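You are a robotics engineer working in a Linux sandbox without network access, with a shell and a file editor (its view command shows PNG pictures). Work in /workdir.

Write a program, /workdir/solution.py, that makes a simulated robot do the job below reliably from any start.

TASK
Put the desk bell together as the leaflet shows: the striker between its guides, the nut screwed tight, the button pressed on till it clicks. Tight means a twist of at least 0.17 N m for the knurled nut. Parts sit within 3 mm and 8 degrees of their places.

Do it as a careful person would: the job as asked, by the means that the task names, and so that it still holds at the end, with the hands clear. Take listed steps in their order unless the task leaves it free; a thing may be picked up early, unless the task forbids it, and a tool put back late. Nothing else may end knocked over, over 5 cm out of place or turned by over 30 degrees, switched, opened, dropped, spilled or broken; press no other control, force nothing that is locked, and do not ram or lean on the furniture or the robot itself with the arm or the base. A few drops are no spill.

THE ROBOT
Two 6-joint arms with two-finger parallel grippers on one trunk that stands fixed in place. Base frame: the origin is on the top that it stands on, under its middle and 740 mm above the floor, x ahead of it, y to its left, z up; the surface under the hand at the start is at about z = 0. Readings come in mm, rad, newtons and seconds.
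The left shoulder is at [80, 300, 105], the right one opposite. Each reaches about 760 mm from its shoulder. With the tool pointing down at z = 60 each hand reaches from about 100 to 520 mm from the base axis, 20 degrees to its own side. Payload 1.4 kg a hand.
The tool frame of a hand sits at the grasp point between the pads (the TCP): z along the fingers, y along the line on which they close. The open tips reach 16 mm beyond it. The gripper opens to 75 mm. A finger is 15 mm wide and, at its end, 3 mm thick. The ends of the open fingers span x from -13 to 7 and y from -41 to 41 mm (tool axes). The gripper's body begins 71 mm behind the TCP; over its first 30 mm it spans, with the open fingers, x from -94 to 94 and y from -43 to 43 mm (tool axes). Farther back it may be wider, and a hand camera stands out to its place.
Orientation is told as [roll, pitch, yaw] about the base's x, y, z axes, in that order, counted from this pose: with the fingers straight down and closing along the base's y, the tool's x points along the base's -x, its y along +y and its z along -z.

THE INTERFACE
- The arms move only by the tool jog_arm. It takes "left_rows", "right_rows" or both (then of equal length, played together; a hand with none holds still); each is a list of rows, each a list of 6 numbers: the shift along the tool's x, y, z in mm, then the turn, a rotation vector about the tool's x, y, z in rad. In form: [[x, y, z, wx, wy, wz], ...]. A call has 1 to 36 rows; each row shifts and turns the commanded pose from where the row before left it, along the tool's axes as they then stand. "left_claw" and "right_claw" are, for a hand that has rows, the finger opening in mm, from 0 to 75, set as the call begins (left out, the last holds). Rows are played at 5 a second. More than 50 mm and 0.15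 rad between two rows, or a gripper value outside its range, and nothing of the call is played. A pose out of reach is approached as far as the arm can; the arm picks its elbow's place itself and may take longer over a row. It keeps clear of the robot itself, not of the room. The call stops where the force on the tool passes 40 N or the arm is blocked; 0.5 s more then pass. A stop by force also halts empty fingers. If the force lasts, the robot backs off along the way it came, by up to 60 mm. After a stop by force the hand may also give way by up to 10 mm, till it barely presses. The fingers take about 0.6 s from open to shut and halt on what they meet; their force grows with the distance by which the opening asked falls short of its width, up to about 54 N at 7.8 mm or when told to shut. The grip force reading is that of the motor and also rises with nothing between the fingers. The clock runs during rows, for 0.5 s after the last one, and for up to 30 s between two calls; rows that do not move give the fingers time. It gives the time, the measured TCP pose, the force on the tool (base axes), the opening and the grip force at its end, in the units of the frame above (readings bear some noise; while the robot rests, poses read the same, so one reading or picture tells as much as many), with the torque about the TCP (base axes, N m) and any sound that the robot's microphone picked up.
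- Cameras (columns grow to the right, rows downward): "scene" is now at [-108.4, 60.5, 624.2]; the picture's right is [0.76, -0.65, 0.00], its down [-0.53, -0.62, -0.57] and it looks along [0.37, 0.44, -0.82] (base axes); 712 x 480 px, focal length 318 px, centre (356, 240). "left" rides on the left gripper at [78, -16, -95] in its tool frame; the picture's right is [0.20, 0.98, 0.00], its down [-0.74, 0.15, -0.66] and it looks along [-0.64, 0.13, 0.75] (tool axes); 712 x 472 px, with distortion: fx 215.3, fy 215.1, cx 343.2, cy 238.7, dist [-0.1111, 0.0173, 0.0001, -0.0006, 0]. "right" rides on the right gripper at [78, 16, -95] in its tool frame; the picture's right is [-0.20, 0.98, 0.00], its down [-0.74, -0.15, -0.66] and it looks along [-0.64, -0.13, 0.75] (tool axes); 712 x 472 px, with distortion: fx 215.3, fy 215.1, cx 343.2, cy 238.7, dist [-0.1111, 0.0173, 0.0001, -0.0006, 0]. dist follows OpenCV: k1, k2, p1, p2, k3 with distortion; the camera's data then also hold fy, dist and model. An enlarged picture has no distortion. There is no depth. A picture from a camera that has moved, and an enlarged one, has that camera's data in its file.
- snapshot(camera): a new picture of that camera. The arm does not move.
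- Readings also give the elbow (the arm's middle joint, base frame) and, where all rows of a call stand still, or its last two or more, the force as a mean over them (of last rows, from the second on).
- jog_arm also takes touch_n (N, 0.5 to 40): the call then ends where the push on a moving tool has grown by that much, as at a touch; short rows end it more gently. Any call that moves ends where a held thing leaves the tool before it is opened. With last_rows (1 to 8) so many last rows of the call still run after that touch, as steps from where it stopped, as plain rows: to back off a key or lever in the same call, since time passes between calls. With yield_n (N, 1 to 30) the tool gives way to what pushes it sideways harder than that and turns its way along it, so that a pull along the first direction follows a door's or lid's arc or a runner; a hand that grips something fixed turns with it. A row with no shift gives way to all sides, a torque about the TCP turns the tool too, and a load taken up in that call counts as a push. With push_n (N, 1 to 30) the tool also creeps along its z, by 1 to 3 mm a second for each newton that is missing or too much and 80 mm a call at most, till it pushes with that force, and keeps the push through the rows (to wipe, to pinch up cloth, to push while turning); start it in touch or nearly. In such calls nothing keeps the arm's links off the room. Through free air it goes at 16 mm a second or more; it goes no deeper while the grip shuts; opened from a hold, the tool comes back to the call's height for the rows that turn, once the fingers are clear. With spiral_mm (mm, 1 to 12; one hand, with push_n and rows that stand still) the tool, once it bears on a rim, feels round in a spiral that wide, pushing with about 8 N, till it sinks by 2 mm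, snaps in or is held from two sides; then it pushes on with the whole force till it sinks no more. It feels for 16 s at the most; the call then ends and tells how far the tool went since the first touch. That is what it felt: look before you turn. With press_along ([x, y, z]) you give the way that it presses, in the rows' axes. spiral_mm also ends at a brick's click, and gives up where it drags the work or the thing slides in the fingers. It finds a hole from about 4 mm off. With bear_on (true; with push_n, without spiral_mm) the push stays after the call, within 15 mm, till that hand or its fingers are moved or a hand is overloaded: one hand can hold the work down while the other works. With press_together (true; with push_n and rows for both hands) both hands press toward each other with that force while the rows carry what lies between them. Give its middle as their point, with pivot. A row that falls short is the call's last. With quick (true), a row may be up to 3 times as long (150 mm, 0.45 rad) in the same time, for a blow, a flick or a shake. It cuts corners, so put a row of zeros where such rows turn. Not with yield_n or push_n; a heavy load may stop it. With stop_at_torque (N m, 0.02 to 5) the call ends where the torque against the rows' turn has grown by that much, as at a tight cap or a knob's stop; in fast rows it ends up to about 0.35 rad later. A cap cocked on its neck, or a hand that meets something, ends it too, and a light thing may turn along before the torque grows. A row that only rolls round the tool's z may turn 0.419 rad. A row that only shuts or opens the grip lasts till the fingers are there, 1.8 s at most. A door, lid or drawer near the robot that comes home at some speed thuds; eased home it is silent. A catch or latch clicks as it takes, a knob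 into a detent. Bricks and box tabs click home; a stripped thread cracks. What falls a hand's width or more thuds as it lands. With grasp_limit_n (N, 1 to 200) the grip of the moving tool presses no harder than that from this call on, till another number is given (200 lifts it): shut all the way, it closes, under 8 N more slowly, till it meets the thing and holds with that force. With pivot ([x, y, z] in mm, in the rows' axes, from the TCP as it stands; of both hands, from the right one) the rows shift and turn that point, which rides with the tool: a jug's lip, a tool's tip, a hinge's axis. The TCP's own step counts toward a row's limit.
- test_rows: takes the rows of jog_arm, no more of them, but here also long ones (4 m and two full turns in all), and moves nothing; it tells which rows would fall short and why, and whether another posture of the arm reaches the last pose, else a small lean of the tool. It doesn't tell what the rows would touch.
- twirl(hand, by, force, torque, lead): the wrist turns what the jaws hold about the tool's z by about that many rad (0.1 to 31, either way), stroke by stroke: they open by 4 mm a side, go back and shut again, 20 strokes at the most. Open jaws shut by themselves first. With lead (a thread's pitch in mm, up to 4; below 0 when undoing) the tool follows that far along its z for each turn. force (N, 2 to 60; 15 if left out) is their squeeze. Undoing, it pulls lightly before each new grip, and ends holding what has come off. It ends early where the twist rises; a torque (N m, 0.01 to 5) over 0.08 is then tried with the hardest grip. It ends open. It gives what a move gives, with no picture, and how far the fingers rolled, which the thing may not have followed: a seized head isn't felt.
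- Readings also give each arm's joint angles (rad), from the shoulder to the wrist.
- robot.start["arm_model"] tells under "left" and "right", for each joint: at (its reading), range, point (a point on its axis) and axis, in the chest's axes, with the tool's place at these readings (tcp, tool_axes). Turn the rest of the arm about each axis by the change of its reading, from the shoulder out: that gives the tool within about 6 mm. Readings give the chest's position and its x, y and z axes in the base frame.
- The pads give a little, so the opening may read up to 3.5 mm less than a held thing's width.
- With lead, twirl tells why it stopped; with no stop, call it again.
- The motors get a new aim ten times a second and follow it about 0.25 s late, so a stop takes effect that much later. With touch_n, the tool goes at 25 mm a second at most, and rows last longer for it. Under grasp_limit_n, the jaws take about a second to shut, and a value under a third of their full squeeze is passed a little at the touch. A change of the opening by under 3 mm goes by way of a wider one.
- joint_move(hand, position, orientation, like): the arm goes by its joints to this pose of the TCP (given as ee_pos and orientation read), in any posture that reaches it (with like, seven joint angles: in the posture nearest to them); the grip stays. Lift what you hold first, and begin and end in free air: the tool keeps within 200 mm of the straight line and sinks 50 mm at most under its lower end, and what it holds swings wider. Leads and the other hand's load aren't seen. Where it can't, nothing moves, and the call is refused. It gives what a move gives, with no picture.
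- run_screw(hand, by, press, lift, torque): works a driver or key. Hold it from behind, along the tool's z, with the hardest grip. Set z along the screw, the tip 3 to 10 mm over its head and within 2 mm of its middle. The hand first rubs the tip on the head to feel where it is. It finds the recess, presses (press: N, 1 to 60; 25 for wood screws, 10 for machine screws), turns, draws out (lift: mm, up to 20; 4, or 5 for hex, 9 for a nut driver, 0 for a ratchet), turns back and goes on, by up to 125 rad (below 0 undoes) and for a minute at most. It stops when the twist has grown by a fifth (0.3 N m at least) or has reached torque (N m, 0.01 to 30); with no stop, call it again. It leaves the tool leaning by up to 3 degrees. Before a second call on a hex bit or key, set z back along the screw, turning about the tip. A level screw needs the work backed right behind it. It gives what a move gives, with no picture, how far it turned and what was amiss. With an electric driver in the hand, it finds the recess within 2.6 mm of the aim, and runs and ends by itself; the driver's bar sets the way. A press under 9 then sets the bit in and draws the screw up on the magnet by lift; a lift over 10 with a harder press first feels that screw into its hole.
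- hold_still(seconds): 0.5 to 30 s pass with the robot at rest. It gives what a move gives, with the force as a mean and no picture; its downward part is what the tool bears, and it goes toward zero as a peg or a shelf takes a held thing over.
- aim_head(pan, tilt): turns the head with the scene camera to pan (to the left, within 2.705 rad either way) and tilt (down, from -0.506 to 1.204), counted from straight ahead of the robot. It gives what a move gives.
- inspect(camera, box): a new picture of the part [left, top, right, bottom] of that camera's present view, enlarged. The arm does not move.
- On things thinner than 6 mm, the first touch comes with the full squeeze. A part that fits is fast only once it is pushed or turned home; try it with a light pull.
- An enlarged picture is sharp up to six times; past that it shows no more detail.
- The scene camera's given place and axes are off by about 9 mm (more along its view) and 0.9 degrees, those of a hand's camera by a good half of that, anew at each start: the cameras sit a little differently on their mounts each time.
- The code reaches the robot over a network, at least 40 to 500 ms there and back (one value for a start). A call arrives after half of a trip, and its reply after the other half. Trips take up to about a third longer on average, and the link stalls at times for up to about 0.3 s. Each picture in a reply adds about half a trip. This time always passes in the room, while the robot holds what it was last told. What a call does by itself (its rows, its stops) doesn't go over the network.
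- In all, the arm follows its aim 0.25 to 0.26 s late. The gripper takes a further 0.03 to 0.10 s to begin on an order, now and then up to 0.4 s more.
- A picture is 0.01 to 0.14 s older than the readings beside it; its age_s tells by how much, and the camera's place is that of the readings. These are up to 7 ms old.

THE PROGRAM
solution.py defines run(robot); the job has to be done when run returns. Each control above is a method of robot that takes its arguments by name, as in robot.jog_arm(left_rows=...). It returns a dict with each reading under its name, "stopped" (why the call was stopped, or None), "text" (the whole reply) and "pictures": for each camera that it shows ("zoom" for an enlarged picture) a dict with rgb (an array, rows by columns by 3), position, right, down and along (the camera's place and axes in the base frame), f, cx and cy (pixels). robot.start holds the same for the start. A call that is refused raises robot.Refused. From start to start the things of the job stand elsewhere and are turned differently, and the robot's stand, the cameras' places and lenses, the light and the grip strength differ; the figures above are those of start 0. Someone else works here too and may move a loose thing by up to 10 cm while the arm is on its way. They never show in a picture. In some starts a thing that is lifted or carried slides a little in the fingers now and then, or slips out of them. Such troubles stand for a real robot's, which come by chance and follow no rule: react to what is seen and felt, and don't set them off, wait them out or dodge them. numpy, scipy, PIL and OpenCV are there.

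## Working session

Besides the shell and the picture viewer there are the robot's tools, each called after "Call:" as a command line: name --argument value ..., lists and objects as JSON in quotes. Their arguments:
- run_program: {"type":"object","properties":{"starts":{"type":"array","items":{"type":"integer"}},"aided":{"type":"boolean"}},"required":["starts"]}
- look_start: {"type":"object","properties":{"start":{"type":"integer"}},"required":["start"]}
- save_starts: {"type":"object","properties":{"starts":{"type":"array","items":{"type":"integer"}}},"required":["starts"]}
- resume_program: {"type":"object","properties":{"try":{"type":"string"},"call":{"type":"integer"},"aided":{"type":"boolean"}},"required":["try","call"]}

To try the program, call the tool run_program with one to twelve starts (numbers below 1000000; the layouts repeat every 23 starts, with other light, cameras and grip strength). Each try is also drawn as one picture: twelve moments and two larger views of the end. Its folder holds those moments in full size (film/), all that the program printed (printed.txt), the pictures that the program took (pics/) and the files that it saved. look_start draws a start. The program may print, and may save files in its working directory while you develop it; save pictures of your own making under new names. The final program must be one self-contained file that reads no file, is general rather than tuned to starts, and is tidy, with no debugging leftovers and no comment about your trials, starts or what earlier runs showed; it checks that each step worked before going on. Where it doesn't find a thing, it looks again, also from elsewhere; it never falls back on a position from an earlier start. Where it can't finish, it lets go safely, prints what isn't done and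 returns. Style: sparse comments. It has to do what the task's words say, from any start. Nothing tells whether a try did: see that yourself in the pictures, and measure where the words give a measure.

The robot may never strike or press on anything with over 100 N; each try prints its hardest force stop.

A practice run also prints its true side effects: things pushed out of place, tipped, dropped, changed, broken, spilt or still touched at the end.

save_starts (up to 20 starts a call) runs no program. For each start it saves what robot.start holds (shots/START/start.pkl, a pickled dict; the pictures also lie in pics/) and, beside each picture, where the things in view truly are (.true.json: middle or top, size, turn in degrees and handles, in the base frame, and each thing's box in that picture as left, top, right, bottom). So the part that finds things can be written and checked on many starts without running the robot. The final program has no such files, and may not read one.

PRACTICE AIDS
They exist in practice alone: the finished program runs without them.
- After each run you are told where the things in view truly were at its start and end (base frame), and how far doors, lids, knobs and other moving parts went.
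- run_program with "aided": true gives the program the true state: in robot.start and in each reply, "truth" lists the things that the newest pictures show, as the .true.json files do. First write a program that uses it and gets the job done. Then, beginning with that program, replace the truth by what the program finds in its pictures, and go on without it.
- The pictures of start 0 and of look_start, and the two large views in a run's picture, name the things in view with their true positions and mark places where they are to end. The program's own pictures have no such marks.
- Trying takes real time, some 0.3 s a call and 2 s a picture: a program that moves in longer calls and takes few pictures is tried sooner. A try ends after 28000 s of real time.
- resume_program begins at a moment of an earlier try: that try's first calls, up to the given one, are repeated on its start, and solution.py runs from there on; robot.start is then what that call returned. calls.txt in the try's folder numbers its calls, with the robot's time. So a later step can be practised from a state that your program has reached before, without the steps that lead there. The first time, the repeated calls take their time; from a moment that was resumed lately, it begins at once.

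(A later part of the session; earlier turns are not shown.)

```bash
cd /workdir && cat src/d_body.py; cat src/y_run.py; cat src/t9.py; cat src/z_dev.py
```

```text
class Body:
    """Where the hand and its camera truly are: a Kalman filter, fed with sightings of the thing at hand.

    State: each joint's offset, sag under weight, play and passing error; the camera's turn about the fingertips;
    the place of the thing."""

    SLOP = np.array([1.0, 1.2, 1.2, 2.0, 2.0, 2.0]) / 1000

    def __init__(self, chain, mount):
        self.chain, self.seat, self.thing, self.last, self.sightings = chain, mount, None, chain.q0, 0
        self.x = np.r_[np.zeros(6), np.array([0, 0.7, 2, 7, 8, 0]) / 1000, 0.42, 0.03, 0.1, 0.08, 0.08, 0.03, np.zeros(12)]
        self.P = np.diag(np.r_[np.array([10, 20, 25, 35, 35, 35, 0, 1, 1, 3, 3, 0]) / 1000, 0.12, np.full(5, 0.05),
                               self.SLOP, np.full(3, 0.005), np.ones(3)] ** 2)
        self.prior = self.P.copy()

    @property
    def play(self):
        return self.x[12:18]

    @property
    def mount(self):
        R = rot(self.x[24:27])
        return pose(R, TIP - R @ TIP) @ self.seat

    def offset(self, q):
        return self.x[:6] + self.x[6:12] * self.chain.weight(q) + self.x[18:24]

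    def links(self, q, aim):
        return q + self.offset(q) - self.play * np.clip(aim - q, -0.05, 0.05)

    def moved(self, q):
        keep = np.ones(30)
        keep[18:24] = np.exp(-abs(q - self.last) / 0.15 - abs(q - self.last).max() / 0.4)
        self.x, self.P, self.last = self.x * keep, self.P * np.outer(keep, keep), q
        self.P[18:24, 18:24] += np.diag((1 - keep[18:24] ** 2) * self.SLOP ** 2)

    def expect(self, thing, p, across, height):
        self.thing, self.x[27:] = thing, p
        self.P[27:], self.P[:, 27:] = 0, 0
        self.P[27:, 27:] = np.diag([across, across, height]) ** 2

    def unsettle(self):
        self.P = self.P + 0.2 * self.prior

    def touched(self, by):
        self.P[27:29, 27:29] += np.eye(2) * by ** 2

    def learn(self, q, aim, point, lift, depth, axis=None):
        """Takes in a point (camera frame) seen lift mm above the thing's foot, and perhaps the upright's direction.
        Returns False, and changes nothing, where that is too unlike what is known."""
        x0, loads = self.x.copy(), np.r_[np.ones(6), self.chain.weight(q), -np.clip(aim - q, -0.05, 0.05), np.ones(6)]
        n = 3 if axis is None else 5
        for _ in range(3):
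            T, axes, points = self.chain.frames(self.links(q, aim))
            C = T @ self.mount
            W, a = apply(C, point), C[:3, :3] @ (UP if axis is None else axis)
            axes = np.r_[axes, T[:3, :3].T]
            J = np.r_[np.cross(axes, W - np.r_[points, [apply(T, TIP)] * 3]).T, np.cross(axes, a).T[:2]]
            H = np.c_[np.tile(J[:, :6], 4) * loads, J[:, 6:], -np.eye(5, 3)][:n]
            sight = np.r_[W - C[:3, 3], 0, 0] * depth
            R = (np.diag([0.12, 0.12, 0.12, 0.005, 0.005]) ** 2 + np.outer(sight, sight))[:n, :n]
            r = np.r_[self.x[27:] + UP * lift - W, -a[:2]][:n] + H @ (self.x - x0)
            S = np.linalg.inv(H @ self.P @ H.T + R)
            K = self.P @ H.T @ S
            self.x = x0 + K @ r
        self.surprise = r @ S @ r  #dev
        if r @ S @ r > 30:
            self.x = x0
            return False
        self.P = self.P - K @ H @ self.P
        self.P, self.sightings = (self.P + self.P.T) / 2, self.sightings + 1
        return True


class Arm:
    """Moves the left arm by true joint angles, leading each joint by its friction."""

    STIFF = np.array([65, 65, 70, 10, 10, 10]) * 1000

    def __init__(self, robot):
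        self.robot, self.chain = robot, Chain(robot.start)
        self.lens = robot.start['pictures']['left']
        self.body = Body(self.chain, inv(read_pose(robot.start)) @ camera_pose(self.lens))
        self.q, self.clicked = self.chain.q0, False
        self.take(robot.start)
        self.aim, self.adrift = self.q.copy(), False
        self.extra, self.stick = np.zeros((2, 3, 6))

    def take(self, reply):
        self.reply, self.width = reply, reply['left_grip_width']
        self.q = np.array(reply['left_joint angles'])[[0, 1, 3, 4, 5, 6]]
        self.body.moved(self.q)
        return self.listen(reply)

    def listen(self, reply):
        self.clicked |= bool(re.search('snap|click', reply.get('heard') or ''))
        return reply

    @property
    def links(self):
        return self.body.links(self.q, self.aim)

    @property
    def tool(self):
        return self.chain.fk(self.links)

    @property
    def camera(self):
        return self.tool @ self.body.mount

    def slack(self, links):
        if links is None:
            return -1.0
        q = links - self.body.x[:6]
        return min((q - self.chain.lo).min(), (self.chain.hi - q).min()) - 0.045

    def friction(self, q, way):
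        load = abs(self.chain.weight(q))
        band = (np.array([9, 10, 8, 18.5, 19, 16]) + np.array([0, 2, 2, 9, 7, 0]) * load) / 1000
        return np.array([2, -3, -3, 0, 1, 1]) / 1000 + way * band + self.extra[way.astype(int), range(6)]

    def aims(self, path):
        """The motors' aims for a path of true angles; a joint that has nowhere to go is left slack."""
        held, way, out = self.links, np.zeros(6), []
        for links in path:
            d = links - held
            go = (abs(d) > 0.002) | (d * way > 0)
            way, held = np.sign(d) * go, np.where(go, links, held)
            out.append(held - self.body.offset(held) + (1 + self.body.play) * self.friction(held, way))
        return out, way

    def rows(self, aims):
        rows, last, T = [], self.aim, self.chain.fk(self.aim)
        for aim in aims:
            D = inv(T) @ self.chain.fk(aim)
            n = int(max(np.linalg.norm(D[:3, 3]) / 46, np.linalg.norm(rotvec(D[:3, :3])) / 0.14)) + 1
            for q in np.linspace(last, aim, n + 1)[1:]:
                D, T = inv(T), self.chain.fk(q)
                D = D @ T
                rows.append((q, np.r_[D[:3, 3], rotvec(D[:3, :3])].tolist()))
            last = aim
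        return rows

    def play(self, aims, retreat=False, **options):
        rows = self.rows(aims)
        for i in range(0, len(rows), 36):
            start = self.aim
            reply = self.take(self.robot.jog_arm(left_rows=[row for _, row in rows[i:i + 36]], **options))
            self.aim = rows[i:i + 36][-1][0]
            if reply['stopped'] or 'out of reach' in reply['text']:
                self.aim = self.q
                self.rest()
                return False
            if 'leant on' in reply['text'] and not retreat:
                self.play([q for q, _ in rows[i:i + 36][::-1]] + [start], True)
                self.rest()
                raise Again('the arm touched something')
        return True

    def rest(self):
        """Commands the pose that the arm has. Rows are relative, and the robot shifts the command where they fall short."""
        q, T = self.q, self.chain.fk(self.q)
        try:
            self.take(self.robot.joint_move(hand='left', position=T[:3, 3].tolist(), like=np.insert(q, 2, 0).tolist(),
                                            orientation=Rot.from_matrix(T[:3, :3] @ DOWN).as_euler('xyz').tolist()))
            self.aim, self.adrift = q, False
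        except self.robot.Refused:
            self.adrift = True

    def allows(self, path):
        """Whether the robot would take the hand along a path near its own body."""
        lead_in = [drawn_in(q) for q in np.linspace(self.links, path[0], 5)]
        poses = [self.chain.fk(q) for q in [self.aim, *lead_in, *self.aims(path)[0]]]
        rows = [np.r_[D[:3, 3], rotvec(D[:3, :3])].tolist() for D in (inv(A) @ B for A, B in zip(poses, poses[1:]))]
        try:
            short = self.listen(self.robot.test_rows(left_rows=rows)).get('left hand would fall short', '')
        except self.robot.Refused:
            return False
        return all(int(row) <= len(lead_in) for row in re.findall(r'\d+', short.split('(')[0]))

    def follow(self, path, free=True, **options):
        aims, way = self.aims(path)
        before = self.q
        done = self.play(aims, **options)
        if done and free:
            miss = self.aim - self.q - self.friction(self.q, way)
            told = ((self.q - before) * way > 0.012) & (abs(miss) < 0.015)
            self.extra[way.astype(int), range(6)] += 0.25 * miss * told
            self.rest()
        return done

    def bearing(self, path, point, forces):
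        """The aims for a path, from its first pose on, along which the tool presses down at a point."""
        aims = []
        for a, b, force in zip(path, path[1:], np.broadcast_to(forces, len(path) - 1)):
            lead = self.friction(b, np.sign(b - a) * (abs(b - a) > 0.0007))
            aims.append(b - self.body.offset(b) + lead - force * self.chain.jacobian(b, point)[2] / self.STIFF)
        return aims

    def relax(self):
        if self.play([self.aim + (self.q - self.aim) * s for s in (0.4, 0.8, 1)]):
            self.rest()

    def steps(self, A, B, speed):
        far = max(np.linalg.norm(B[:3, 3] - A[:3, 3]), 330 * np.linalg.norm(rotvec(A[:3, :3].T @ B[:3, :3])))
        n = max(3, int(np.ceil(5 * far / speed)))
        return 0.5 - 0.5 * np.cos(PI * np.arange(1, n + 1) / n)

    def straight(self, T, speed=50, start=None):
        A = self.tool if start is None else start
        turn = rotvec(A[:3, :3].T @ T[:3, :3])
        return [self.chain.solve(pose(A[:3, :3] @ rot(turn * s), A[:3, 3] + (T[:3, 3] - A[:3, 3]) * s))
                for s in self.steps(A, T, speed)]

    def swing(self, a, b, speed=150):
        return [a + (b - a) * s for s in self.steps(self.chain.fk(a), self.chain.fk(b), speed)]

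    def line(self, T, speed=50, **options):
        return self.follow(self.straight(T, speed), **options)

    def grip(self, opening, rows=3, **options):
        self.play([self.aim] * rows, left_claw=float(np.clip(opening, 0, 75)), **options)
        return self.width

    def sink(self, point, depth):
        """Lowers a point of the tool by the shoulder alone, which keeps the other joints from jerking."""
        links = self.links
        turn = -depth / self.chain.jacobian(links, apply(self.tool, point))[2, 1]
        return self.follow([links + np.eye(6)[1] * turn * s for s in (0.3, 0.7, 1)], free=False)

    def aside(self, point, target):
        """How far a point of the tool would pass from the target if it sank to it."""
        X = apply(self.tool, point)
        way = self.chain.jacobian(self.links, (X + target) / 2)[:3, 1]
        return (target - X - way * (target - X)[2] / way[2])[:2]

    def nudge(self, step):
        """Tugs joints a little way against their friction, then leaves all of them slack."""
        before, way = self.q, np.sign(step).astype(int)
        tug = before + step + self.friction(before, way) + self.stick[way, range(6)]
        self.play([tug] * 3 + [before + step + self.friction(before, 0 * way)])
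        short = np.clip(before + step - self.q, -0.005, 0.005)
        self.stick[way, range(6)] = np.clip(self.stick[way, range(6)] + 0.5 * short * abs(way), -0.015, 0.015)

    def centre(self, point, target, within, R=None):
        """Brings a point of the tool over the target with the wrist; given R, it turns the tool to that heading too."""
        start = self.q
        for _ in range(10):
            miss = np.r_[self.aside(point, target), 0 if R is None else rotvec(R @ self.tool[:3, :3].T)[2]]
            if np.linalg.norm(miss[:2]) < within and abs(miss[2]) < 0.02:
                return True
            J = self.chain.jacobian(self.links, apply(self.tool, point))
            J[:2] -= np.outer(J[:2, 1] / J[2, 1], J[2])
            step, n = np.zeros(6), 2 + (abs(miss[2]) >= 0.02)
            step[3:3 + n] = np.clip(np.linalg.lstsq(J[[0, 1, 5][:n], 3:3 + n], miss[:n], rcond=None)[0], -0.06, 0.06)
            if self.slack(self.links + step) < -0.03 or (abs(self.q - start)[:5] > [0.03, 0.03, 0.03, 0.07, 0.07]).any():
                break
            self.nudge(step * (abs(step) > within / 400))
        self.rest()
        return False

    def picture(self, points, camera='left', lens=None):
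        """An enlarged picture that holds these points (camera frame)."""
        lens = lens or self.lens
        size, pixels = np.array(lens['rgb'].shape[1::-1]), through(lens, points)
        lo, hi = np.clip(pixels.min(0), 0, size), np.clip(pixels.max(0), 0, size)
        half = size / 2 * np.clip(((hi - lo) / size).max(), 1 / 6, 1)
        mid = np.clip((lo + hi) / 2, half, size - half)
        box = [int(round(x)) for x in np.r_[mid - half, mid + half]]
        return View(self.listen(self.robot.inspect(camera=camera, box=box))['pictures']['zoom'])


def drawn_in(links):
    return np.r_[links[0], -0.3, 1.75, 1.4, PI / 2, links[5]]


def through(lens, points):
    """Pixels of points (camera frame) in a camera's whole picture."""
    x = points[:, :2] / np.maximum(points[:, 2:], 0.3 * np.linalg.norm(points, axis=1, keepdims=True))
    rr, (k1, k2) = np.minimum((x * x).sum(1, keepdims=True), 3), lens.get('dist', (0, 0))[:2]
    return [lens['cx'], lens['cy']] + lens['f'] * x * (1 + k1 * rr + k2 * rr * rr)


def run(robot):
    job = Job(robot)
    try:
        job.work()
    except Exception as why:
        print(f'Stopped: {why}. Still to do: {", ".join(job.undone())}.')
    else:
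        print('The bell is together: nut tight, button clicked home.')
    job.leave()
def run(robot):
    job = restore(robot, CP) if 'CP' in globals() else Job(Counting(robot))
    try:
        job.work()
        print('DONE')
    except (Failed, robot.Refused) as why:
        print('FAILED', why)
    except Exception:
        print('Error', traceback.format_exc())
    job.leave()


import pickle, time, base64, zlib, traceback
np.set_printoptions(precision=2, suppress=True, linewidth=200)
COUNT, LOG = [0], []
_print = print
def print(*a):
    with open('log.txt', 'a') as f: _print(*a, file=f)
    if str(a[0]).startswith(('DONE', 'FAILED', 'Error')): _print(*a)
class Counting:
    def __init__(self, robot, calls=0):
        self._r, self.calls, self.zooms, self.start, self.Refused = robot, calls, 0, robot.start, robot.Refused
    def __getattr__(self, name):
        f = getattr(self._r, name)
        def g(*a, **k):
            r = f(*a, **k)
            self.calls += 1
            if r.get('heard') or r.get('stopped'): print('%6.1f' % r.get('time', 0), 'SOUND/STOP', name, r.get('heard'), r.get('stopped'))
            if name in ('jog_arm', 'joint_move'):
                odd = [l for l in r['text'].split('\n') if l.strip() and not re.match(r'(time|left_|right_|chest|head pan|heard|left joints allow)', l)]
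                if odd: print('%6.1f' % r.get('time', 0), 'TEXT', name, odd)
            if name == 'inspect':
                r['pictures']['zoom']['n'] = self.zooms
                self.zooms += 1
            return r
        return g
_init = View.__init__
def _vinit(self, pic):
    _init(self, pic); self.n = pic.get('n')
View.__init__ = _vinit
def _note(self, tag, view, items, *facts):
    if view is not None:
        COUNT[0] += 1
        im = (255 * np.clip(view.rgb / 255. * 1.3, 0, 1) ** 0.7).astype(np.uint8)
        for it in items:
            P, u, n = view.draw(it[0], it[1], it[2] if len(it) > 2 else ())
            for x in u: im[int(round(x[1])), int(round(x[0]))] = (0, 255, 0)
        cv2.imwrite('o%03d_%s.jpg' % (COUNT[0], tag.replace(' ', '_')), im[..., ::-1], [cv2.IMWRITE_JPEG_QUALITY, 88])
        LOG.append(dict(id=COUNT[0], tag=tag, n=view.n, T=items[0][1] if items else None, camera=self.arm.camera, mount=self.body.mount, width=self.arm.width, hold=self.grip and self.hold,
                        held=self.held and NAME[id(self.held)], places={NAME[id(p)]: W for p, W in self.places.items()}, built=[p.name for p in self.built], q=self.arm.q, aim=self.arm.aim))
        pickle.dump(LOG, open('fits.pkl', 'wb'))
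        tag = '[%d] %s' % (COUNT[0], tag)
    print('%6.1f' % self.arm.reply['time'], tag, *[('%.3f' % f if isinstance(f, float) else str(f).replace('\n', '')) for f in facts])
Job.note = _note
BY = {p.name: p for p in [FOOT] + ORDER + list(PEGS.values())}
BY.update({p.name + str(i): f for p in FALLS for i, f in enumerate(FALLS[p])})
BY['nutover'] = UPTURNED_NUT
NAME = {id(p): k for k, p in BY.items()}
class _P(pickle.Pickler):
    def persistent_id(self, o):
        if isinstance(o, Part): return NAME[id(o)]
        if isinstance(o, Counting): return 'ROBOT'
        if isinstance(o, np.ndarray) and o.ndim == 3 and o.dtype == np.uint8: return str(o.shape)
class _U(pickle.Unpickler):
    def persistent_load(self, k):
        return self.robot if k == 'ROBOT' else BY[k] if k in BY else np.zeros(eval(k), np.uint8)
    def find_class(self, m, n):
        return globals()[n] if n in ('Job', 'Arm', 'Body', 'Chain', 'Room', 'Grip', 'Again') else super().find_class(m, n)
def _mark(job, name):
    import io, sys, types
    mod = sys.modules.get(Job.__module__)
    if mod is None or getattr(mod, 'Job', None) is not Job:
        mod = types.ModuleType('sol'); sys.modules['sol'] = mod
        for c in (Job, Arm, Body, Chain, Room, Grip, Again): c.__module__ = 'sol'; setattr(mod, c.__name__, c)
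    f = io.BytesIO(); _P(f).dump((job.robot.calls, job))
    open('cp_%s.txt' % name, 'w').write(base64.b64encode(zlib.compress(f.getvalue())).decode())
    print('checkpoint', name, 'after call', job.robot.calls)
Job.mark = _mark
def restore(robot, text):
    import io
    u = _U(io.BytesIO(zlib.decompress(base64.b64decode(text)))); u.robot = Counting(robot)
    u.robot.calls, job = u.load()
    if not hasattr(job, 'traces'):
        job.traces, job.strays = {}, set()
        job.room.built, job.room.strays, job.room.tried = job.built, job.strays, []
    job.body.__dict__.setdefault('prior', Body(job.chain, job.body.seat).prior)
    job.__dict__.setdefault('blanks', []); job.__dict__.setdefault('axis', UP)
    return job
```

```bash
cd /workdir && tail -40 runs/066_start424/printed.txt; grep -n "button" runs/064_start401/printed.txt | head -30
```

```text
FAILED the button is out of reach
```

```bash
cd /workdir && tail -60 runs/066_start424/log.txt | cut -c1-220; echo; grep -n -i "button\|grip " runs/064_start401/log.txt | cut -c1-200 | tail -30
```

```text
 617.3 [133] foot 0.758 True [254.03 173.12  -0.05] -117.780 moved [0.85 0.5  0.09] sur 1.770 scale 0.998
 620.4 [134] held plunger 0.655 d [-0.59 -0.14 -0.63] [ 0.24 -0.3  -0.  ] y 0.091 scale 0.993
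 620.4 [135] foot 0.754 True [253.77 173.    -0.07] -117.780 moved [-0.26 -0.12 -0.02] sur 3.188 scale 1.000
 620.4 aside [-0.2   0.84] gap 4.857 lean [-0.15  0.76]
 632.9 centred [0.22 0.14]
 632.9 [136] held plunger 0.724 d [-0.84 -0.15 -0.92] [ 0.39 -0.06 -0.  ] y 0.168 scale 0.991
 632.9 [137] foot 0.765 True [253.7  173.04  -0.09] -117.780 moved [-0.07  0.04 -0.02] sur 0.622 scale 0.999
 632.9 aside [-0.23  0.2 ] gap 4.531 lean [-0.51  0.65]
 635.1 [138] held plunger 0.667 d [-0.16 -0.05 -0.26] [-0.08 -0.4   0.  ] y 0.111 scale 0.998
 635.1 [139] foot 0.745 True [253.54 172.8   -0.11] -117.780 moved [-0.16 -0.24 -0.02] sur 1.834 scale 1.000
 635.1 entered [ 0.47 -0.37 -7.38] [-0.8, 1.5, 1.2]
 637.7 [140] held plunger 0.705 d [0.05 0.05 0.07] [-0.29 -0.3   0.  ] y 0.035 scale 1.001
 637.7 [141] foot 0.726 True [253.51 172.73  -0.15] -117.780 moved [-0.03 -0.07 -0.03] sur 1.150 scale 0.999
 637.7 seated [ 0.49 -0.2  19.56] 20.000 [4.1, -0.2, 1.3]
 642.0 [142] foot 0.753 True [253.59 173.    -0.14] -117.780 moved [0.08 0.28 0.01] sur 3.125 scale 0.999
 642.0 [143] on bell plunger 0.769 [-0.   -0.06 19.97] [-0.52 -0.1  19.1 ] [-0.07 -0.25 -0.  ]
checkpoint beforebutton after call 452
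 652.7 [144] button 0.828 True [ 39.63 160.4   -0.01] -0.000 moved [ 9.16 -5.5  -0.01] sur 0.067 scale 0.998
 652.7 AGAIN the button is out of reach
 679.7 found left button 0.921 [ 40.81 161.66   0.  ] 0.000
 685.3 [145] button 0.852 True [ 40.33 161.34   0.02] 0.000 moved [-0.48 -0.32  0.02] sur 3.141 scale 0.999
 685.3 grip button -0.300 16 True [1.44 0.06 2.32 1.06 1.36 0.  ]
 691.4 [146] button 0.763 True [ 39.73 161.94   0.08] 101.250 moved [-0.6   0.59  0.05] sur 9.689 scale 1.007
 692.9 TEXT jog_arm ["left hand out of reach, approached as far as the arm can: row 2 (row 2: the arm would meet the robot's body; short by 10.0 mm and 0.035 rad)"]
 693.7 AGAIN the arm was stopped
 696.0 AGAIN the button is out of reach
 712.3 found left button 0.914 [ 40.59 161.63   0.  ] 0.000
 718.1 [147] button 0.852 True [ 39.78 161.93   0.08] 0.000 moved [-0.81  0.3   0.08] sur 0.111 scale 0.999
 718.1 AGAIN the button is out of reach
 729.9 found left button 0.899 [ 40.48 162.1    0.  ] 0.000
 735.3 [148] button 0.854 True [ 39.79 161.89   0.07] 0.000 moved [-0.7  -0.21  0.07] sur 0.049 scale 0.999
 735.3 AGAIN the button is out of reach
 747.2 found left button 0.922 [ 40.39 161.44   0.  ] 0.000
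 752.7 [149] button 0.837 True [ 39.82 161.82   0.07] 0.000 moved [-0.57  0.37  0.07] sur 0.476 scale 0.998
 752.7 AGAIN the button is out of reach
 765.3 found left button 0.908 [ 40.01 162.28   0.  ] 0.000
 770.7 [150] button 0.846 True [ 39.86 161.81   0.07] 0.000 moved [-0.14 -0.47  0.07] sur 0.308 scale 0.999
 770.7 AGAIN the button is out of reach
 783.5 found left button 0.911 [ 40.19 161.77   0.  ] 0.000
 789.0 [151] button 0.856 True [ 39.86 161.82   0.07] 0.000 moved [-0.33  0.05  0.07] sur 0.090 scale 0.998
 789.0 AGAIN the button is out of reach
 800.5 found left button 0.903 [ 39.59 162.15   0.  ] 0.000
 805.8 [152] button 0.847 True [ 39.88 161.83   0.07] 0.000 moved [ 0.29 -0.31  0.07] sur 0.112 scale 0.999
 805.8 AGAIN the button is out of reach
 818.2 found left button 0.924 [ 40.28 161.2    0.  ] 0.000
 823.5 [153] button 0.842 True [ 39.92 161.85   0.06] 0.000 moved [-0.35  0.65  0.06] sur 0.795 scale 0.997
 823.5 AGAIN the button is out of reach
 835.2 found left button 0.922 [ 39.61 162.     0.  ] 0.000
 840.8 [154] button 0.856 True [ 39.9  161.8    0.06] 0.000 moved [ 0.29 -0.2   0.06] sur 0.516 scale 0.998
 840.8 AGAIN the button is out of reach
 853.0 found left button 0.907 [ 40.24 162.32   0.  ] 0.000
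 858.4 [155] button 0.863 True [ 39.9  161.75   0.06] 0.000 moved [-0.34 -0.57  0.06] sur 0.447 scale 1.000
 858.4 AGAIN the button is out of reach
 870.5 found left button 0.906 [ 40.25 162.2    0.  ] 0.000
 876.0 [156] button 0.848 True [ 39.87 161.74   0.05] 0.000 moved [-0.37 -0.45  0.05] sur 0.492 scale 0.998
 876.0 AGAIN the button is out of reach
 887.5 found left button 0.910 [ 40.08 161.93   0.  ] 0.000
 892.9 [157] button 0.841 True [ 39.91 161.75   0.05] 0.000 moved [-0.17 -0.18  0.05] sur 0.591 scale 0.998
 892.9 AGAIN the button is out of reach
FAILED the button is out of reach

109: 224.6 [61] match button 0.742 [466.74 375.51   0.  ] True 0.896 [-0.45  0.15  0.06  0.79]
110: 224.6 [62] match button0 0.861 [464.32 374.3    0.  ] True 0.887 [-0.46  0.16  0.06  0.79]
111: 224.6 [63] match button0 0.809 [464.26 374.43   0.  ] True 0.893 [-0.46  0.15  0.07  0.79]
112: 224.6 [64] match button0 0.623 [464.63 374.1    0.  ] True 0.962 [-0.45  0.16  0.06  0.79]
113: 224.6 [65] match button0 0.716 [464.27 374.26   0.  ] True 0.888 [-0.46  0.15  0.06  0.79]
114: 224.6 [66] match button0 0.716 [464.26 374.26   0.  ] True 0.887 [-0.46  0.15  0.06  0.79]
115: 224.6 [67] match button1 0.878 [465.21 374.76   0.  ] True 0.890 [-0.46  0.17  0.07  0.79]
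116: 224.6 [68] match button1 0.878 [465.21 374.76   0.  ] True 0.890 [-0.46  0.17  0.07  0.79]
117: 224.6 found left button1 0.953 [338.96 285.71   0.  ] 0.000
119: 229.7 [69] match button 0.792 [340.26 285.34   0.  ] True 0.988 [-0.91  0.02  0.01  0.21]
120: 229.7 [70] match button1 0.792 [339.5  285.24   0.  ] True 0.976 [-0.91  0.02  0.01  0.21]
121: 234.4 [71] match button 0.842 [340.65 285.3    0.  ] True 0.985 [-0.97  0.02  0.02  0.17]
122: 234.4 [72] match button1 0.449 [340.86 284.41   0.  ] True 1.005 [-1.06 -0.    0.02  0.16]
123: 234.4 [73] match button1 0.475 [341.08 288.26   0.  ] True 1.014 [-0.85  0.02  0.02  0.17]
124: 242.5 [74] match button 0.800 [340.82 285.63   0.  ] True 0.989 [-0.87  0.02  0.04  0.21]
125: 242.5 [75] match button1 0.751 [340.52 286.33   0.  ] True 0.977 [-0.87  0.02  0.04  0.21]
126: 242.5 [76] match button1 0.481 [342.09 282.81   0.  ] True 1.023 [-0.83  0.04  0.03  0.2 ]
127: 242.5 identify [('button', 0.79), ('button1', 0.79), ('button', 0.84), ('button1', 0.45), ('button', 0.8), ('button1', 0.75)]
128: 242.5 [77] button 0.802 True [340.99 285.59  -0.03] -0.002 moved [ 0.34  0.29 -0.03] sur 1.619 scale 0.990
129: 244.2 grip button 0 16 False [0.04 0.28 1.94 0.92 1.57 0.04]
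130: 249.4 [78] button 0.739 True [340.7  285.4   -0.09] 179.998 moved [-0.29 -0.19 -0.06] sur 3.002 scale 0.989
131: 251.5 [79] button 0.675 True [340.8  285.34  -0.15] 179.998 moved [ 0.1  -0.06 -0.05] sur 4.023 scale 0.987
132: 253.6 [80] button 0.607 True [340.78 285.38  -0.2 ] 179.998 moved [-0.02  0.05 -0.06] sur 4.357 scale 0.985
136: 256.2 [81] held button 0.686 d [-1.13 -0.63 -1.65] [-0.27  0.6  -0.  ] y 0.331 scale 0.986
137: 259.1 [82] held button 0.693 d [-0.75 -0.22 -1.17] [0.08 0.3  0.  ] y 0.445 scale 0.990
138: 263.4 [83] held button 0.707 d [-1.01 -0.15 -1.26] [ 0.12 -0.2  -0.  ] y 0.490 scale 0.989
140: 265.8 [85] held button 0.747 d [0.07 0.06 0.02] [ 0.14 -0.45 -0.  ] y 0.299 scale 1.000
144: 270.2 [87] held button 0.755 d [-0.09 -0.03 -0.13] [ 0.03 -0.02 -0.  ] y 0.331 scale 0.999
147: 271.8 [89] held button 0.722 d [-0.33 -0.16 -0.45] [-0.31  0.18 -0.  ] y 0.482 scale 0.996
154: 279.3 [92] on bell button 0.742 [ 0.04 -0.42 68.39] [-0.97 -0.44 66.78] [ 0.51 -0.13  0.  ]
```

```bash
cd /workdir && cat src/g_scout.py; cat src/c_parts.py
```

```text
def grounded(C, T, point, height):
    """The upright pose of a thing seen at T from the camera at C, put where its point is that high."""
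    eye, W = C[:3, 3], upright(yaw=yaw_of(C @ T))
    ray = apply(C @ T, point) - eye
    return shifted(W, eye + ray * (height - eye[2]) / ray[2] - apply(W, point))


def bright_rod(light, allowed):
    """Score and pose of the best bright streak with a collar in a plan view of the table, at a pixel to the mm."""
    def mean(image, length, width, x, y=0):
        return np.roll(cv2.blur(image, (length, width)), (-y, -x), (0, 1))

    n, best = len(light) // 2, (0, None)
    for a in np.arange(60) * PI / 60:
        L, where = (cv2.warpAffine(m, cv2.getRotationMatrix2D((n, n), np.degrees(a), 1), m.shape) for m in (light, allowed))
        ridge = np.maximum(cv2.morphologyEx(L, cv2.MORPH_TOPHAT, np.ones((5, 1))) - 0.01, 0)
        ridge = cv2.dilate(ridge / (ridge + 0.06), np.ones((2, 1)))
        across, along = (g / (g + 0.04) for d in (0, 1) for g in [abs(cv2.Sobel(L, -1, d, 1 - d, scale=1 / 8))])
        sides, ends = cv2.dilate(across, np.ones((3, 1))), cv2.dilate(along, np.ones((1, 3)))
        for s in (1, -1):
            S = np.minimum(mean(ridge, 17, 1, -34 * s), mean(ridge, 17, 1, -16 * s))
            S -= np.maximum(mean(ridge, 11, 1, -55 * s) / 2, mean(ridge, 11, 1, 21 * s) / 4)
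            S += sum(0.2 * (mean(sides, 7, 1, 0, 5 * k) + mean(ends, 1, 9, 5 * k)) - 0.35 * mean(across, 31, 3, -25 * s, 8 * k) for k in (1, -1))
            S *= where * np.roll(where, 40 * s, 1)
            y, x = np.unravel_index(S.argmax(), S.shape)
            if S[y, x] > best[0]:
                best = S[y, x], upright(yaw=a) @ upright([x - n, y - n, 0], PI * (s < 0))
    return best


class Scout(Eye):
    """Finds things on the table: with the head's camera first, then with the hand's."""

    def station(self, azimuth, radius, yaw=0.0):
        """A tool pose high over the table, leaning outward."""
        out = np.array([np.cos(azimuth), np.sin(azimuth), 0])
        return pose(rot(0.3 * np.cross(out, UP)) @ rot(UP * (azimuth + yaw)) @ DOWN, np.r_[self.chain.base, 200] + radius * out)

    def head_picture(self):
        self.arm.take(self.robot.aim_head(pan=0.55, tilt=0.95))
        return self.robot.snapshot(camera='scene')['pictures']['scene']

    def find_leaflet(self, picture):
        view, C = View(picture), camera_pose(picture)
        spots = np.array([(x, y, 0.0) for x in range(0, 900, 18) for y in range(-550, 900, 18) if 280 < np.hypot(x, y) < 950])
        poses, found = np.tile(np.eye(4), (len(spots), 1, 1)), []
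        poses[:, :3, 3] = spots
        for turn in np.arange(-3.1, 0, 0.05):
            poses[:, :3, :3] = Rot.from_rotvec(np.outer(np.arctan2(spots[:, 1], spots[:, 0]) + turn, UP)).as_matrix()
            seen = inv(C) @ poses
            scores = view.score(LEAFLET[0].P, LEAFLET[0].D, seen, 3)
            found += [(scores[i], seen[i]) for i in np.argsort(-scores)[:2]]
        T, share = view.find(LEAFLET, [T for _, T in sorted(found, key=lambda c: -c[0])[:16]], 0, lean=0.015, spin=0.05)
        self.note('leaflet', view, [(LEAFLET, T)], share, grounded(C, T, LEAFLET_EDGE, 0)[:2, 3])
        if share > 0.45:
            self.room.leaflet = shifted(grounded(C, T, LEAFLET_EDGE, 0), self.bias)

    def hidden(self, eye, P, margin=0):
        rays = np.linspace(eye, P, 60)
        return self.room.to_leaflet(rays.reshape(-1, 3)).reshape(rays.shape[:-1]).min(0) < margin

    def tiles(self, camera, lens, C, step, zoom, far):
        """Enlarged pictures of the table within the arm's reach, each with the points of a grid that it is taken for."""
        grid = np.array([(x, y, 0.0) for x in range(-130, 650, step) for y in range(-420, 460, step) if np.hypot(x, y) < 660])
        grid[:, :2] += self.chain.base
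        X, size = apply(inv(C), grid), np.array(lens['rgb'].shape[1::-1])
        u, distance = through(lens, X), np.linalg.norm(X, axis=1)
        half = step / 2 + max(15, min(part.radius for part in self.missing()),
                              *(part.reach for part in self.missing() if part.whole in self.strays))
        box = np.array([(x, y, z) for x in (-half, half) for y in (-half, half) for z in (0, 55)])
        keep = (distance < far) & (X[:, 2] > 0.5 * distance) & ((u > 0) & (u < size)).all(1)
        keep &= [not self.hidden(C[:3, 3], p + box[::2]).all() for p in grid]
        grid, tile = grid[keep], (u[keep] * zoom / size).astype(int) @ [1, 100]
        for points in (grid[tile == k] for k in np.unique(tile)):
            yield self.arm.picture(apply(inv(C), (points[:, None] + box).reshape(-1, 3)), camera, lens), points

    def spot(self, part, view, C, points, span, least=0.55):
        """Places near these points where the picture shows the part's outline and colour, as (share, part, pose)."""
        if part in FALLS[PLUNGER]:
            yield from self.spot_rod(part, view, C, points, span)
            return
        solids = self.stack() if part is FOOT else [SOCKET] + part.showing if part is PLUNGER else part.solids
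        back, level = inv(C), part.rest + part.middle[2]
        stray, lying = part.whole in self.strays, not part.round and part is not STRIKER
        yaws = np.arange(0, 2 * PI, 5 / part.reach) if lying else [0]
        guesses = [back @ upright(p + UP * part.rest, yaw) for p in points for yaw in yaws]
        for T in view.seek(solids[:1] if part is STRIKER else solids, guesses, span, best=5, k=2, least=0.08):
            T = back @ grounded(C, T, part.middle, level)
            if part is STRIKER:
                T = by_hammer(view, T)
            elif lying:
                T = view.seek(solids, [T @ upright(yaw=a * yaws[1] / 3) for a in range(-3, 4)], 4, best=1, k=2)[0]
            T, share = view.refine(solids, T, lean=0.02, spin=1e-3 if part.round else 0.1, reaches=(4, 3, 2, 2))
            W, u = grounded(C, T, part.middle, level), view.draw(solids, T)[1]
            whole = len(u) > 0.9 * len(outline(solids, inv(T)[:3, 3])[0])
            size = np.linalg.norm((W - C)[:3, 3]) / np.linalg.norm(T[:3, 3])
            if stray and share > least and whole: self.note('match', view, [(solids, T)], NAME[id(part)], share, W[:3, 3], whole, size, np.array(view.colours(u)))
            if share > least and whole and abs(size - 0.98) < 0.08 + 0.04 * stray and not self.hidden(C[:3, 3], W[:3, 3]):
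                share -= 0 if has_colour(part, *view.colours(u)) else 0.13 if stray else 1
                if share > least and not self.blank(W):
                    # On its head the button fits the upright outline too; only its bore tells them apart.
                    yield share + 0.08 * (part is FALLS[BUTTON][1]), part, W

    def spot_rod(self, part, view, C, points, span):
        """The same for the lying plunger, whose outline is lost in its shine."""
        middle = (np.min(points, 0) + np.max(points, 0)) / 2
        n = int(np.linalg.norm(points - middle, axis=1).max() + span) + 65
        P = np.dstack([*np.meshgrid(*[np.arange(-n, n + 1)] * 2), np.full((2 * n + 1, 2 * n + 1), 3)]) + middle
        u, coarse = np.float32(view.pixel(apply(inv(C), P))), P[::4, ::4]
        rays = np.linspace(C[:3, 3], coarse, 40).reshape(-1, 3)
        slit = to_segment(rays, *apply(self.arm.tool, [(6, 0, 10), (6, 0, -60)])).reshape(40, *coarse.shape[:2]).min(0) < 8
        free = ~slit & ~self.hidden(C[:3, 3], coarse, 8) & (np.linalg.norm(coarse[:, :, None] - points, axis=3).min(2) < span + 45)
        free &= np.minimum(np.linalg.norm(coarse, axis=2), np.linalg.norm(coarse[..., :2] - self.chain.base, axis=2)) > 70
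        allowed = cv2.resize(np.uint8(free), P.shape[:2]) & ((u > 0) & (u < view.size - 1)).all(2)
        light = cv2.GaussianBlur(view.img[..., 0], (0, 0), 0.3 * view.f / np.linalg.norm(middle - C[:3, 3]))
        score, W = bright_rod(np.log(cv2.remap(light, u, None, cv2.INTER_LINEAR, borderMode=cv2.BORDER_REPLICATE) + 0.5), allowed)
        if score > 0.65:
            guesses = [inv(C) @ shifted(W, middle) @ upright(yaw=a) for a in (-0.04, 0, 0.04)]
            T, share = view.find(part.solids, guesses, 2.5, k=2, lean=0.02, spin=0.1, reaches=(4, 3, 2, 2))
            self.note('rod', view, [(part.solids, T)], score, share, (C @ T)[:3, 3], np.degrees(yaw_of(C @ T)))
            W = grounded(C, T, part.middle, part.middle[2])
            if score + share > 1.28 and not self.blank(W):
                yield (score + share) / 2, part, W

    def blank(self, W):
        """Whether close looks have twice shown nothing at this place."""
        return sum(np.linalg.norm(W[:2, 3] - p[:2]) < 20 for p in self.blanks) > 1

    def scan(self, camera, lens, C, step, zoom, far, bias):
        """Enters the missing parts that this camera sees."""
        found = []
        for view, points in self.tiles(camera, lens, C, step, zoom, far) if self.missing() else ():
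            found += [match for part in self.missing() for match in self.spot(part, view, C, points, 0.7 * step)]
        for share, part, W in sorted(found, key=lambda c: -c[0]):
            W = shifted(W, bias)
            if not self.found(part.whole) and all(np.linalg.norm((W - V)[:2, 3]) > self.berth(part, other) for other, V in self.places.items()):
                self.places[part] = W
                self.unsure.add(part)
                self.note('found', None, None, camera, NAME[id(part)], share, W[:3, 3], np.degrees(yaw_of(W)))

    def berth(self, part, other):
        """How near to another thing's axis a part can be."""
        if part.whole not in self.strays:
            return other.radius + part.radius
        return 3 + (other.radius if other is not FOOT else GONG.radius if GONG in self.built else 9)

    def found(self, part):
        return next((form for form in self.places if form.whole is part), None)

    def missing(self):
        """The parts without a place, in each way that they may stand or lie."""
        forms = []
        for part in [FOOT] + ORDER:
            if not self.found(part) and part not in self.built and not (self.held and self.held.whole is part):
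                forms += [part] * (PEGS.get(part) not in self.places) + FALLS.get(part, []) * (part in self.strays)
        return forms

    def search_with_head(self):
        if self.room.leaflet is None:
            self.find_leaflet(self.head_picture())
        for azimuth, radius in ((-self.arm.links[0], 230), (1.75, 230), (1.75, 340)):
            self.travel(self.station(azimuth, radius))
        picture = self.head_picture()
        self.find_leaflet(picture)
        self.scan('scene', picture, camera_pose(picture), 70, 7, 1200, self.bias)

    def search_with_hand(self, wanted):
        for azimuth, yaw in ((-0.2, 1.57), (0.6, 1.57), (-1.2, 1.57), (1.2, -1.57), (0.0, -1.57), (-0.7, 0.0), (0.4, 0.0)):
            if all(map(self.found, wanted)):
                break
            T = self.station(azimuth, 200, yaw)
            self.spread(5)
            if self.room.free(self.chain.solve(T), load=self.load()):
                self.travel(T)
                self.scan('left', self.arm.lens, self.arm.camera, 40, 4, 420, np.zeros(3))

    def search_round(self, part, p):
        for yaw, lean in ((0, 0.1), (1.3, 0.1), (-1.3, 0.1), (0, -0.3), (0, 0.5)):
            self.spread(5)
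            T = self.vantage(p, part, 125, yaw, lean)
            if T is not None:
                self.travel(T)
                self.scan('left', self.arm.lens, self.arm.camera, 40, 4, 330, np.zeros(3))
            if self.found(part):
                break

    def locate(self, part):
        """The part as it stands or lies. It is looked for where it last was, then everywhere, then as a fallen one."""
        if not self.found(part) and part in self.traces:
            self.search_round(part, self.traces[part])
        if not self.found(part):
            self.search_with_head()
            self.search_with_hand([part])
        if not self.found(part) and part in FALLS and part not in self.strays:
            self.strays.add(part)
            return self.locate(part)
        if not self.found(part):
            raise Failed(f'the {part.name} is not to be found')
        return self.found(part)


# Shapes in mm, each standing on z = 0 with its axis along z.

def tube(radius, height, bore, lift=0.0):
    return Lathe([(bore + 0.85, 0, 0), (radius, 0, 0), (radius, height, 1), (bore + 0.85, height, 1),
                  (bore, height - 0.85, 1), (bore, 0.85, 0)], UP * lift)


def fingers(width, margin=0.4):
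    def holds(X):
        x, y, up = X[..., 0], abs(X[..., 1]) - width / 2, 15.7 - X[..., 2]
        return np.min([up, y - 0.1, np.maximum(2.7 + 0.178 * up, 0.415 * up - 3.8) - y, 6.7 - x, 0.8 * x + 4.4 + 0.62 * up], 0) > -margin

    corners = [(-29.4, 0.1, -15), (-5.5, 0.1, 15.6), (6.1, 0.1, 15.74), (6.7, 2.76, 15.8), (6.7, 7.72, -12), (6.7, 18.53, -38)]
    return [Wire([[(x, s * (width / 2 + y), z) for x, y, z in corners] for s in (-1, 1)], holds, step=0.7)]


class Part:
    """tips: height of the fingertips when it is gripped; entry: height of the place that first meets the bell;
    seat: its height on the bell; rest: its height where it waits; reach: its extent, where it isn't round."""

    def __init__(self, name, solids, radius, height, tips=0.0, squeeze=20, entry=0.0, seat=0.0, rest=0.0, reach=None):
        self.name, self.solids, self.radius, self.height = name, solids, radius, height
        self.tips, self.squeeze, self.entry, self.seat, self.rest = tips, squeeze, entry, seat, rest
        self.round, self.reach = reach is None, reach or radius
        self.middle, self.showing = UP * height * 0.7, solids
        self.whole, self.pose, self.handles = self, np.eye(4), ()

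    @property
    def toppled(self):
        """Whether it has to be stood up on the table first; the plunger can't stand there."""
        return self.pose[2, 2] < 0.5 and self.whole is not PLUNGER


class Fallen(Part):
    """A part as it may lie after a fall: turned about y, z and y (degrees), with the place to grip it along y at that level.
    handles: places to grip it along x instead, as (x, y, width, tips)."""

    def __init__(self, part, turn, grasp, level, radius, height, tips, reach=None, handles=()):
        R = Rot.from_euler('yzy', turn, degrees=True).as_matrix()
        T = pose(R, UP * level - R @ grasp)
        super().__init__(part.name, [Posed(s, T) for s in part.solids], radius, height, tips, part.squeeze, reach=reach)
        self.whole, self.pose, self.middle, self.handles = part, T, UP * level, handles


POST_TOP = 55.0
HAMMER = np.array([17.75, 0, 0])
TIP = np.array([0, 0, 15.8])

GUIDES = Wire([rectangle(12.9, 23.1, s * 6.36, s * 8.93, 18.2) for s in (-1, 1)])
FOOT = Part('foot', [Lathe([(0, 0, 0), (42, 0, 0), (42, 6.2, 1), (36, 11.2, 0), (26, 12.5, 0), (0, 12.5, 0)], step=1.2),
                     Lathe([(0, 12.5, 0), (4.9, 12.5, 0), (4.9, 42.4, 1), (4.9, 53.6, 0), (3.9, 55, 1), (3.35, 55, 1),
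                            (2.44, 53.8, 1), (2.44, 20, 0), (0, 20, 0)])], 42, POST_TOP)
STRIKER = Part('striker', [tube(8.95, 4, 5.3), Lathe([(0, 0, 0), (5.5, 0, 0), (5.5, 13.2, 0), (4, 15.1, 1), (0, 15.1, 0)], HAMMER)],
               8.95, 15, tips=0.0, seat=13, reach=24)
SPACER = Part('spacer', [tube(8.44, 22, 5.32)], 8.44, 22, tips=13.5, seat=17)
WASHER = Part('washer', [Lathe([(5.37, 0, 0), (10.96, 0, 0), (10.96, 4.05, 1), (5.37, 4.05, 1)])], 11, 4, tips=-2.0, squeeze=12, seat=39, rest=14)
GONG = Part('gong', [Lathe([(27.5, 0, 0), (29, 0, 0), (29, 7, 0), (28.9, 9, 0), (28.6, 11, 0), (28, 13, 0), (27.2, 15, 0), (26.1, 17, 0),
                           (24.7, 19, 0), (23.45, 20.5, 0), (22, 22, 0), (20.3, 23.35, 0), (18.3, 24.6, 0), (15.5, 25.9, 0),
                           (12.5, 26.8, 0), (9, 27.45, 0), (5.35, 27.8, 1), (5.35, 26.5, 0)], step=0.9)],
            29, 28, tips=0.1, entry=26.3, seat=17)
NUT = Part('nut', [tube(12.43, 9.6, 5.13)], 12.5, 10, tips=1.5, seat=45)
STEM = [(1.95, 40, 0), (4.5, 40, 0), (4.5, 49.1, 1), (2, 49.1, 0), (2, 54.2, 0), (1.15, 55, 1), (0, 55, 0)]
PLUNGER = Part('plunger', [Lathe([(0, 0, 0), (1.1, 0, 0), (1.95, 1, 0)] + STEM, step=0.4)], 4.5, 55, tips=42, seat=20, rest=8)
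BUTTON = Part('button', [Lathe([(3.05, 0, 1), (8, 0, 1), (8, 9.9, 1), (5, 12, 0), (0, 12, 0), (0, 9, 0), (2.25, 9, 0), (2.25, 0.8, 1)])],
              8, 12, tips=2.0, squeeze=40, seat=69)
ORDER = [STRIKER, SPACER, WASHER, GONG, NUT, PLUNGER, BUTTON]
STRIKER.middle = np.array([6.0, 0, 4])
PLUNGER.showing = [Lathe([(0, 19, 0), (1.95, 19, 0)] + STEM, step=0.4)]
SOCKET = Lathe([(0, 0, 0), (6.5, 0, 0), (6.5, 18, 1), (3.2, 18, 1), (3.2, 10, 0), (0, 10, 0)])
PEGS = {WASHER: Part('peg', [], 7, 26), PLUNGER: Part('socket', [], 7, 26)}
FALLS = {STRIKER: [*(Fallen(STRIKER, (0, s * 78.8, 90), (7.15, 0, 3), 7.55, 16, 18, 1.5, 20, [(4.5, s * 10.4, 15.1, 2), (-1, -s * 7, 4, 6)])
                     for s in (-1, 1)),
                   Fallen(STRIKER, (26, 90, 180), (7.15, 0, 6.6), 4.7, 17.3, 18, 0, 20, [(0, -8, 17.9, 1), (0, 9.5, 11, 4)])],
         SPACER: [Fallen(SPACER, (0, 0, 90), 11 * UP, 8.44, 8.44, 17, 3, 14, [(0, 0, 22, 3)])],
         WASHER: [Fallen(WASHER, (0, 0, 0), 2 * UP, 2, 11, 4, 0), Fallen(WASHER, (0, 0, 90), 2 * UP, 11, 11, 22, 7, 12, [(0, 0, 4, 10)])],
         NUT: [Fallen(NUT, (0, 0, 90), 4.8 * UP, 12.43, 12.5, 25, 8, 14, [(0, 0, 9.6, 10)])],
         PLUNGER: [Fallen(PLUNGER, (0, 0, 86.3), 44.5 * UP, 4.8, 4.5, 9, 0, 45)],
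         BUTTON: [Fallen(BUTTON, (0, 0, 90), 5 * UP, 8, 8, 16, 3.5, 11, [(1, 0, 12, 4)]), Fallen(BUTTON, (0, 0, 180), 5 * UP, 7, 8, 12, 3)]}
UPTURNED_NUT = Fallen(NUT, (0, 0, 180), 4.8 * UP, 4.8, 12.5, 10, 1.5)


def has_colour(part, light, warm, red, ground):
    part = part.whole
    if part in (WASHER, PLUNGER):
        return red > 0.4 if part is WASHER else ground > 0.4 and red < 0.3
    if part in (STRIKER, NUT):
        return warm > 0.4 and red < 0.4 and ground < 0.45
    low, high = {FOOT: (-3, -0.4), BUTTON: (-3, -0.85), GONG: (-0.75, 0.3), SPACER: (-0.7, 0.3)}[part]
    return low < light < high and abs(warm) < 0.2 and ground < 0.45


def leaflet():
    turn = np.arange(13) * PI / 6
    runs = [rectangle(-210, 210, 0, 306, 0)] + [[(-201, s, 0), (201, s, 0)] for s in (96.5, 185.5, 273.5)]
    runs += [[(x, s, 0), (x, 273.5, 0)] for x, s in ((-100.5, 96.5), (0, 8.5), (100.5, 96.5))]
    runs += [np.c_[100 + 35 * np.cos(turn), 46.5 + 35 * np.sin(turn), 0 * turn]]
    runs = [apply(pose(rot([PI / 3, 0, 0]), LEAFLET_EDGE), run) for run in runs]
    return Wire([runs[0], runs[-1]], step=16), Wire(runs[1:-1], step=8)


LEAFLET_EDGE = np.array([0, -96.5, 0])
LEAFLET = leaflet()
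```

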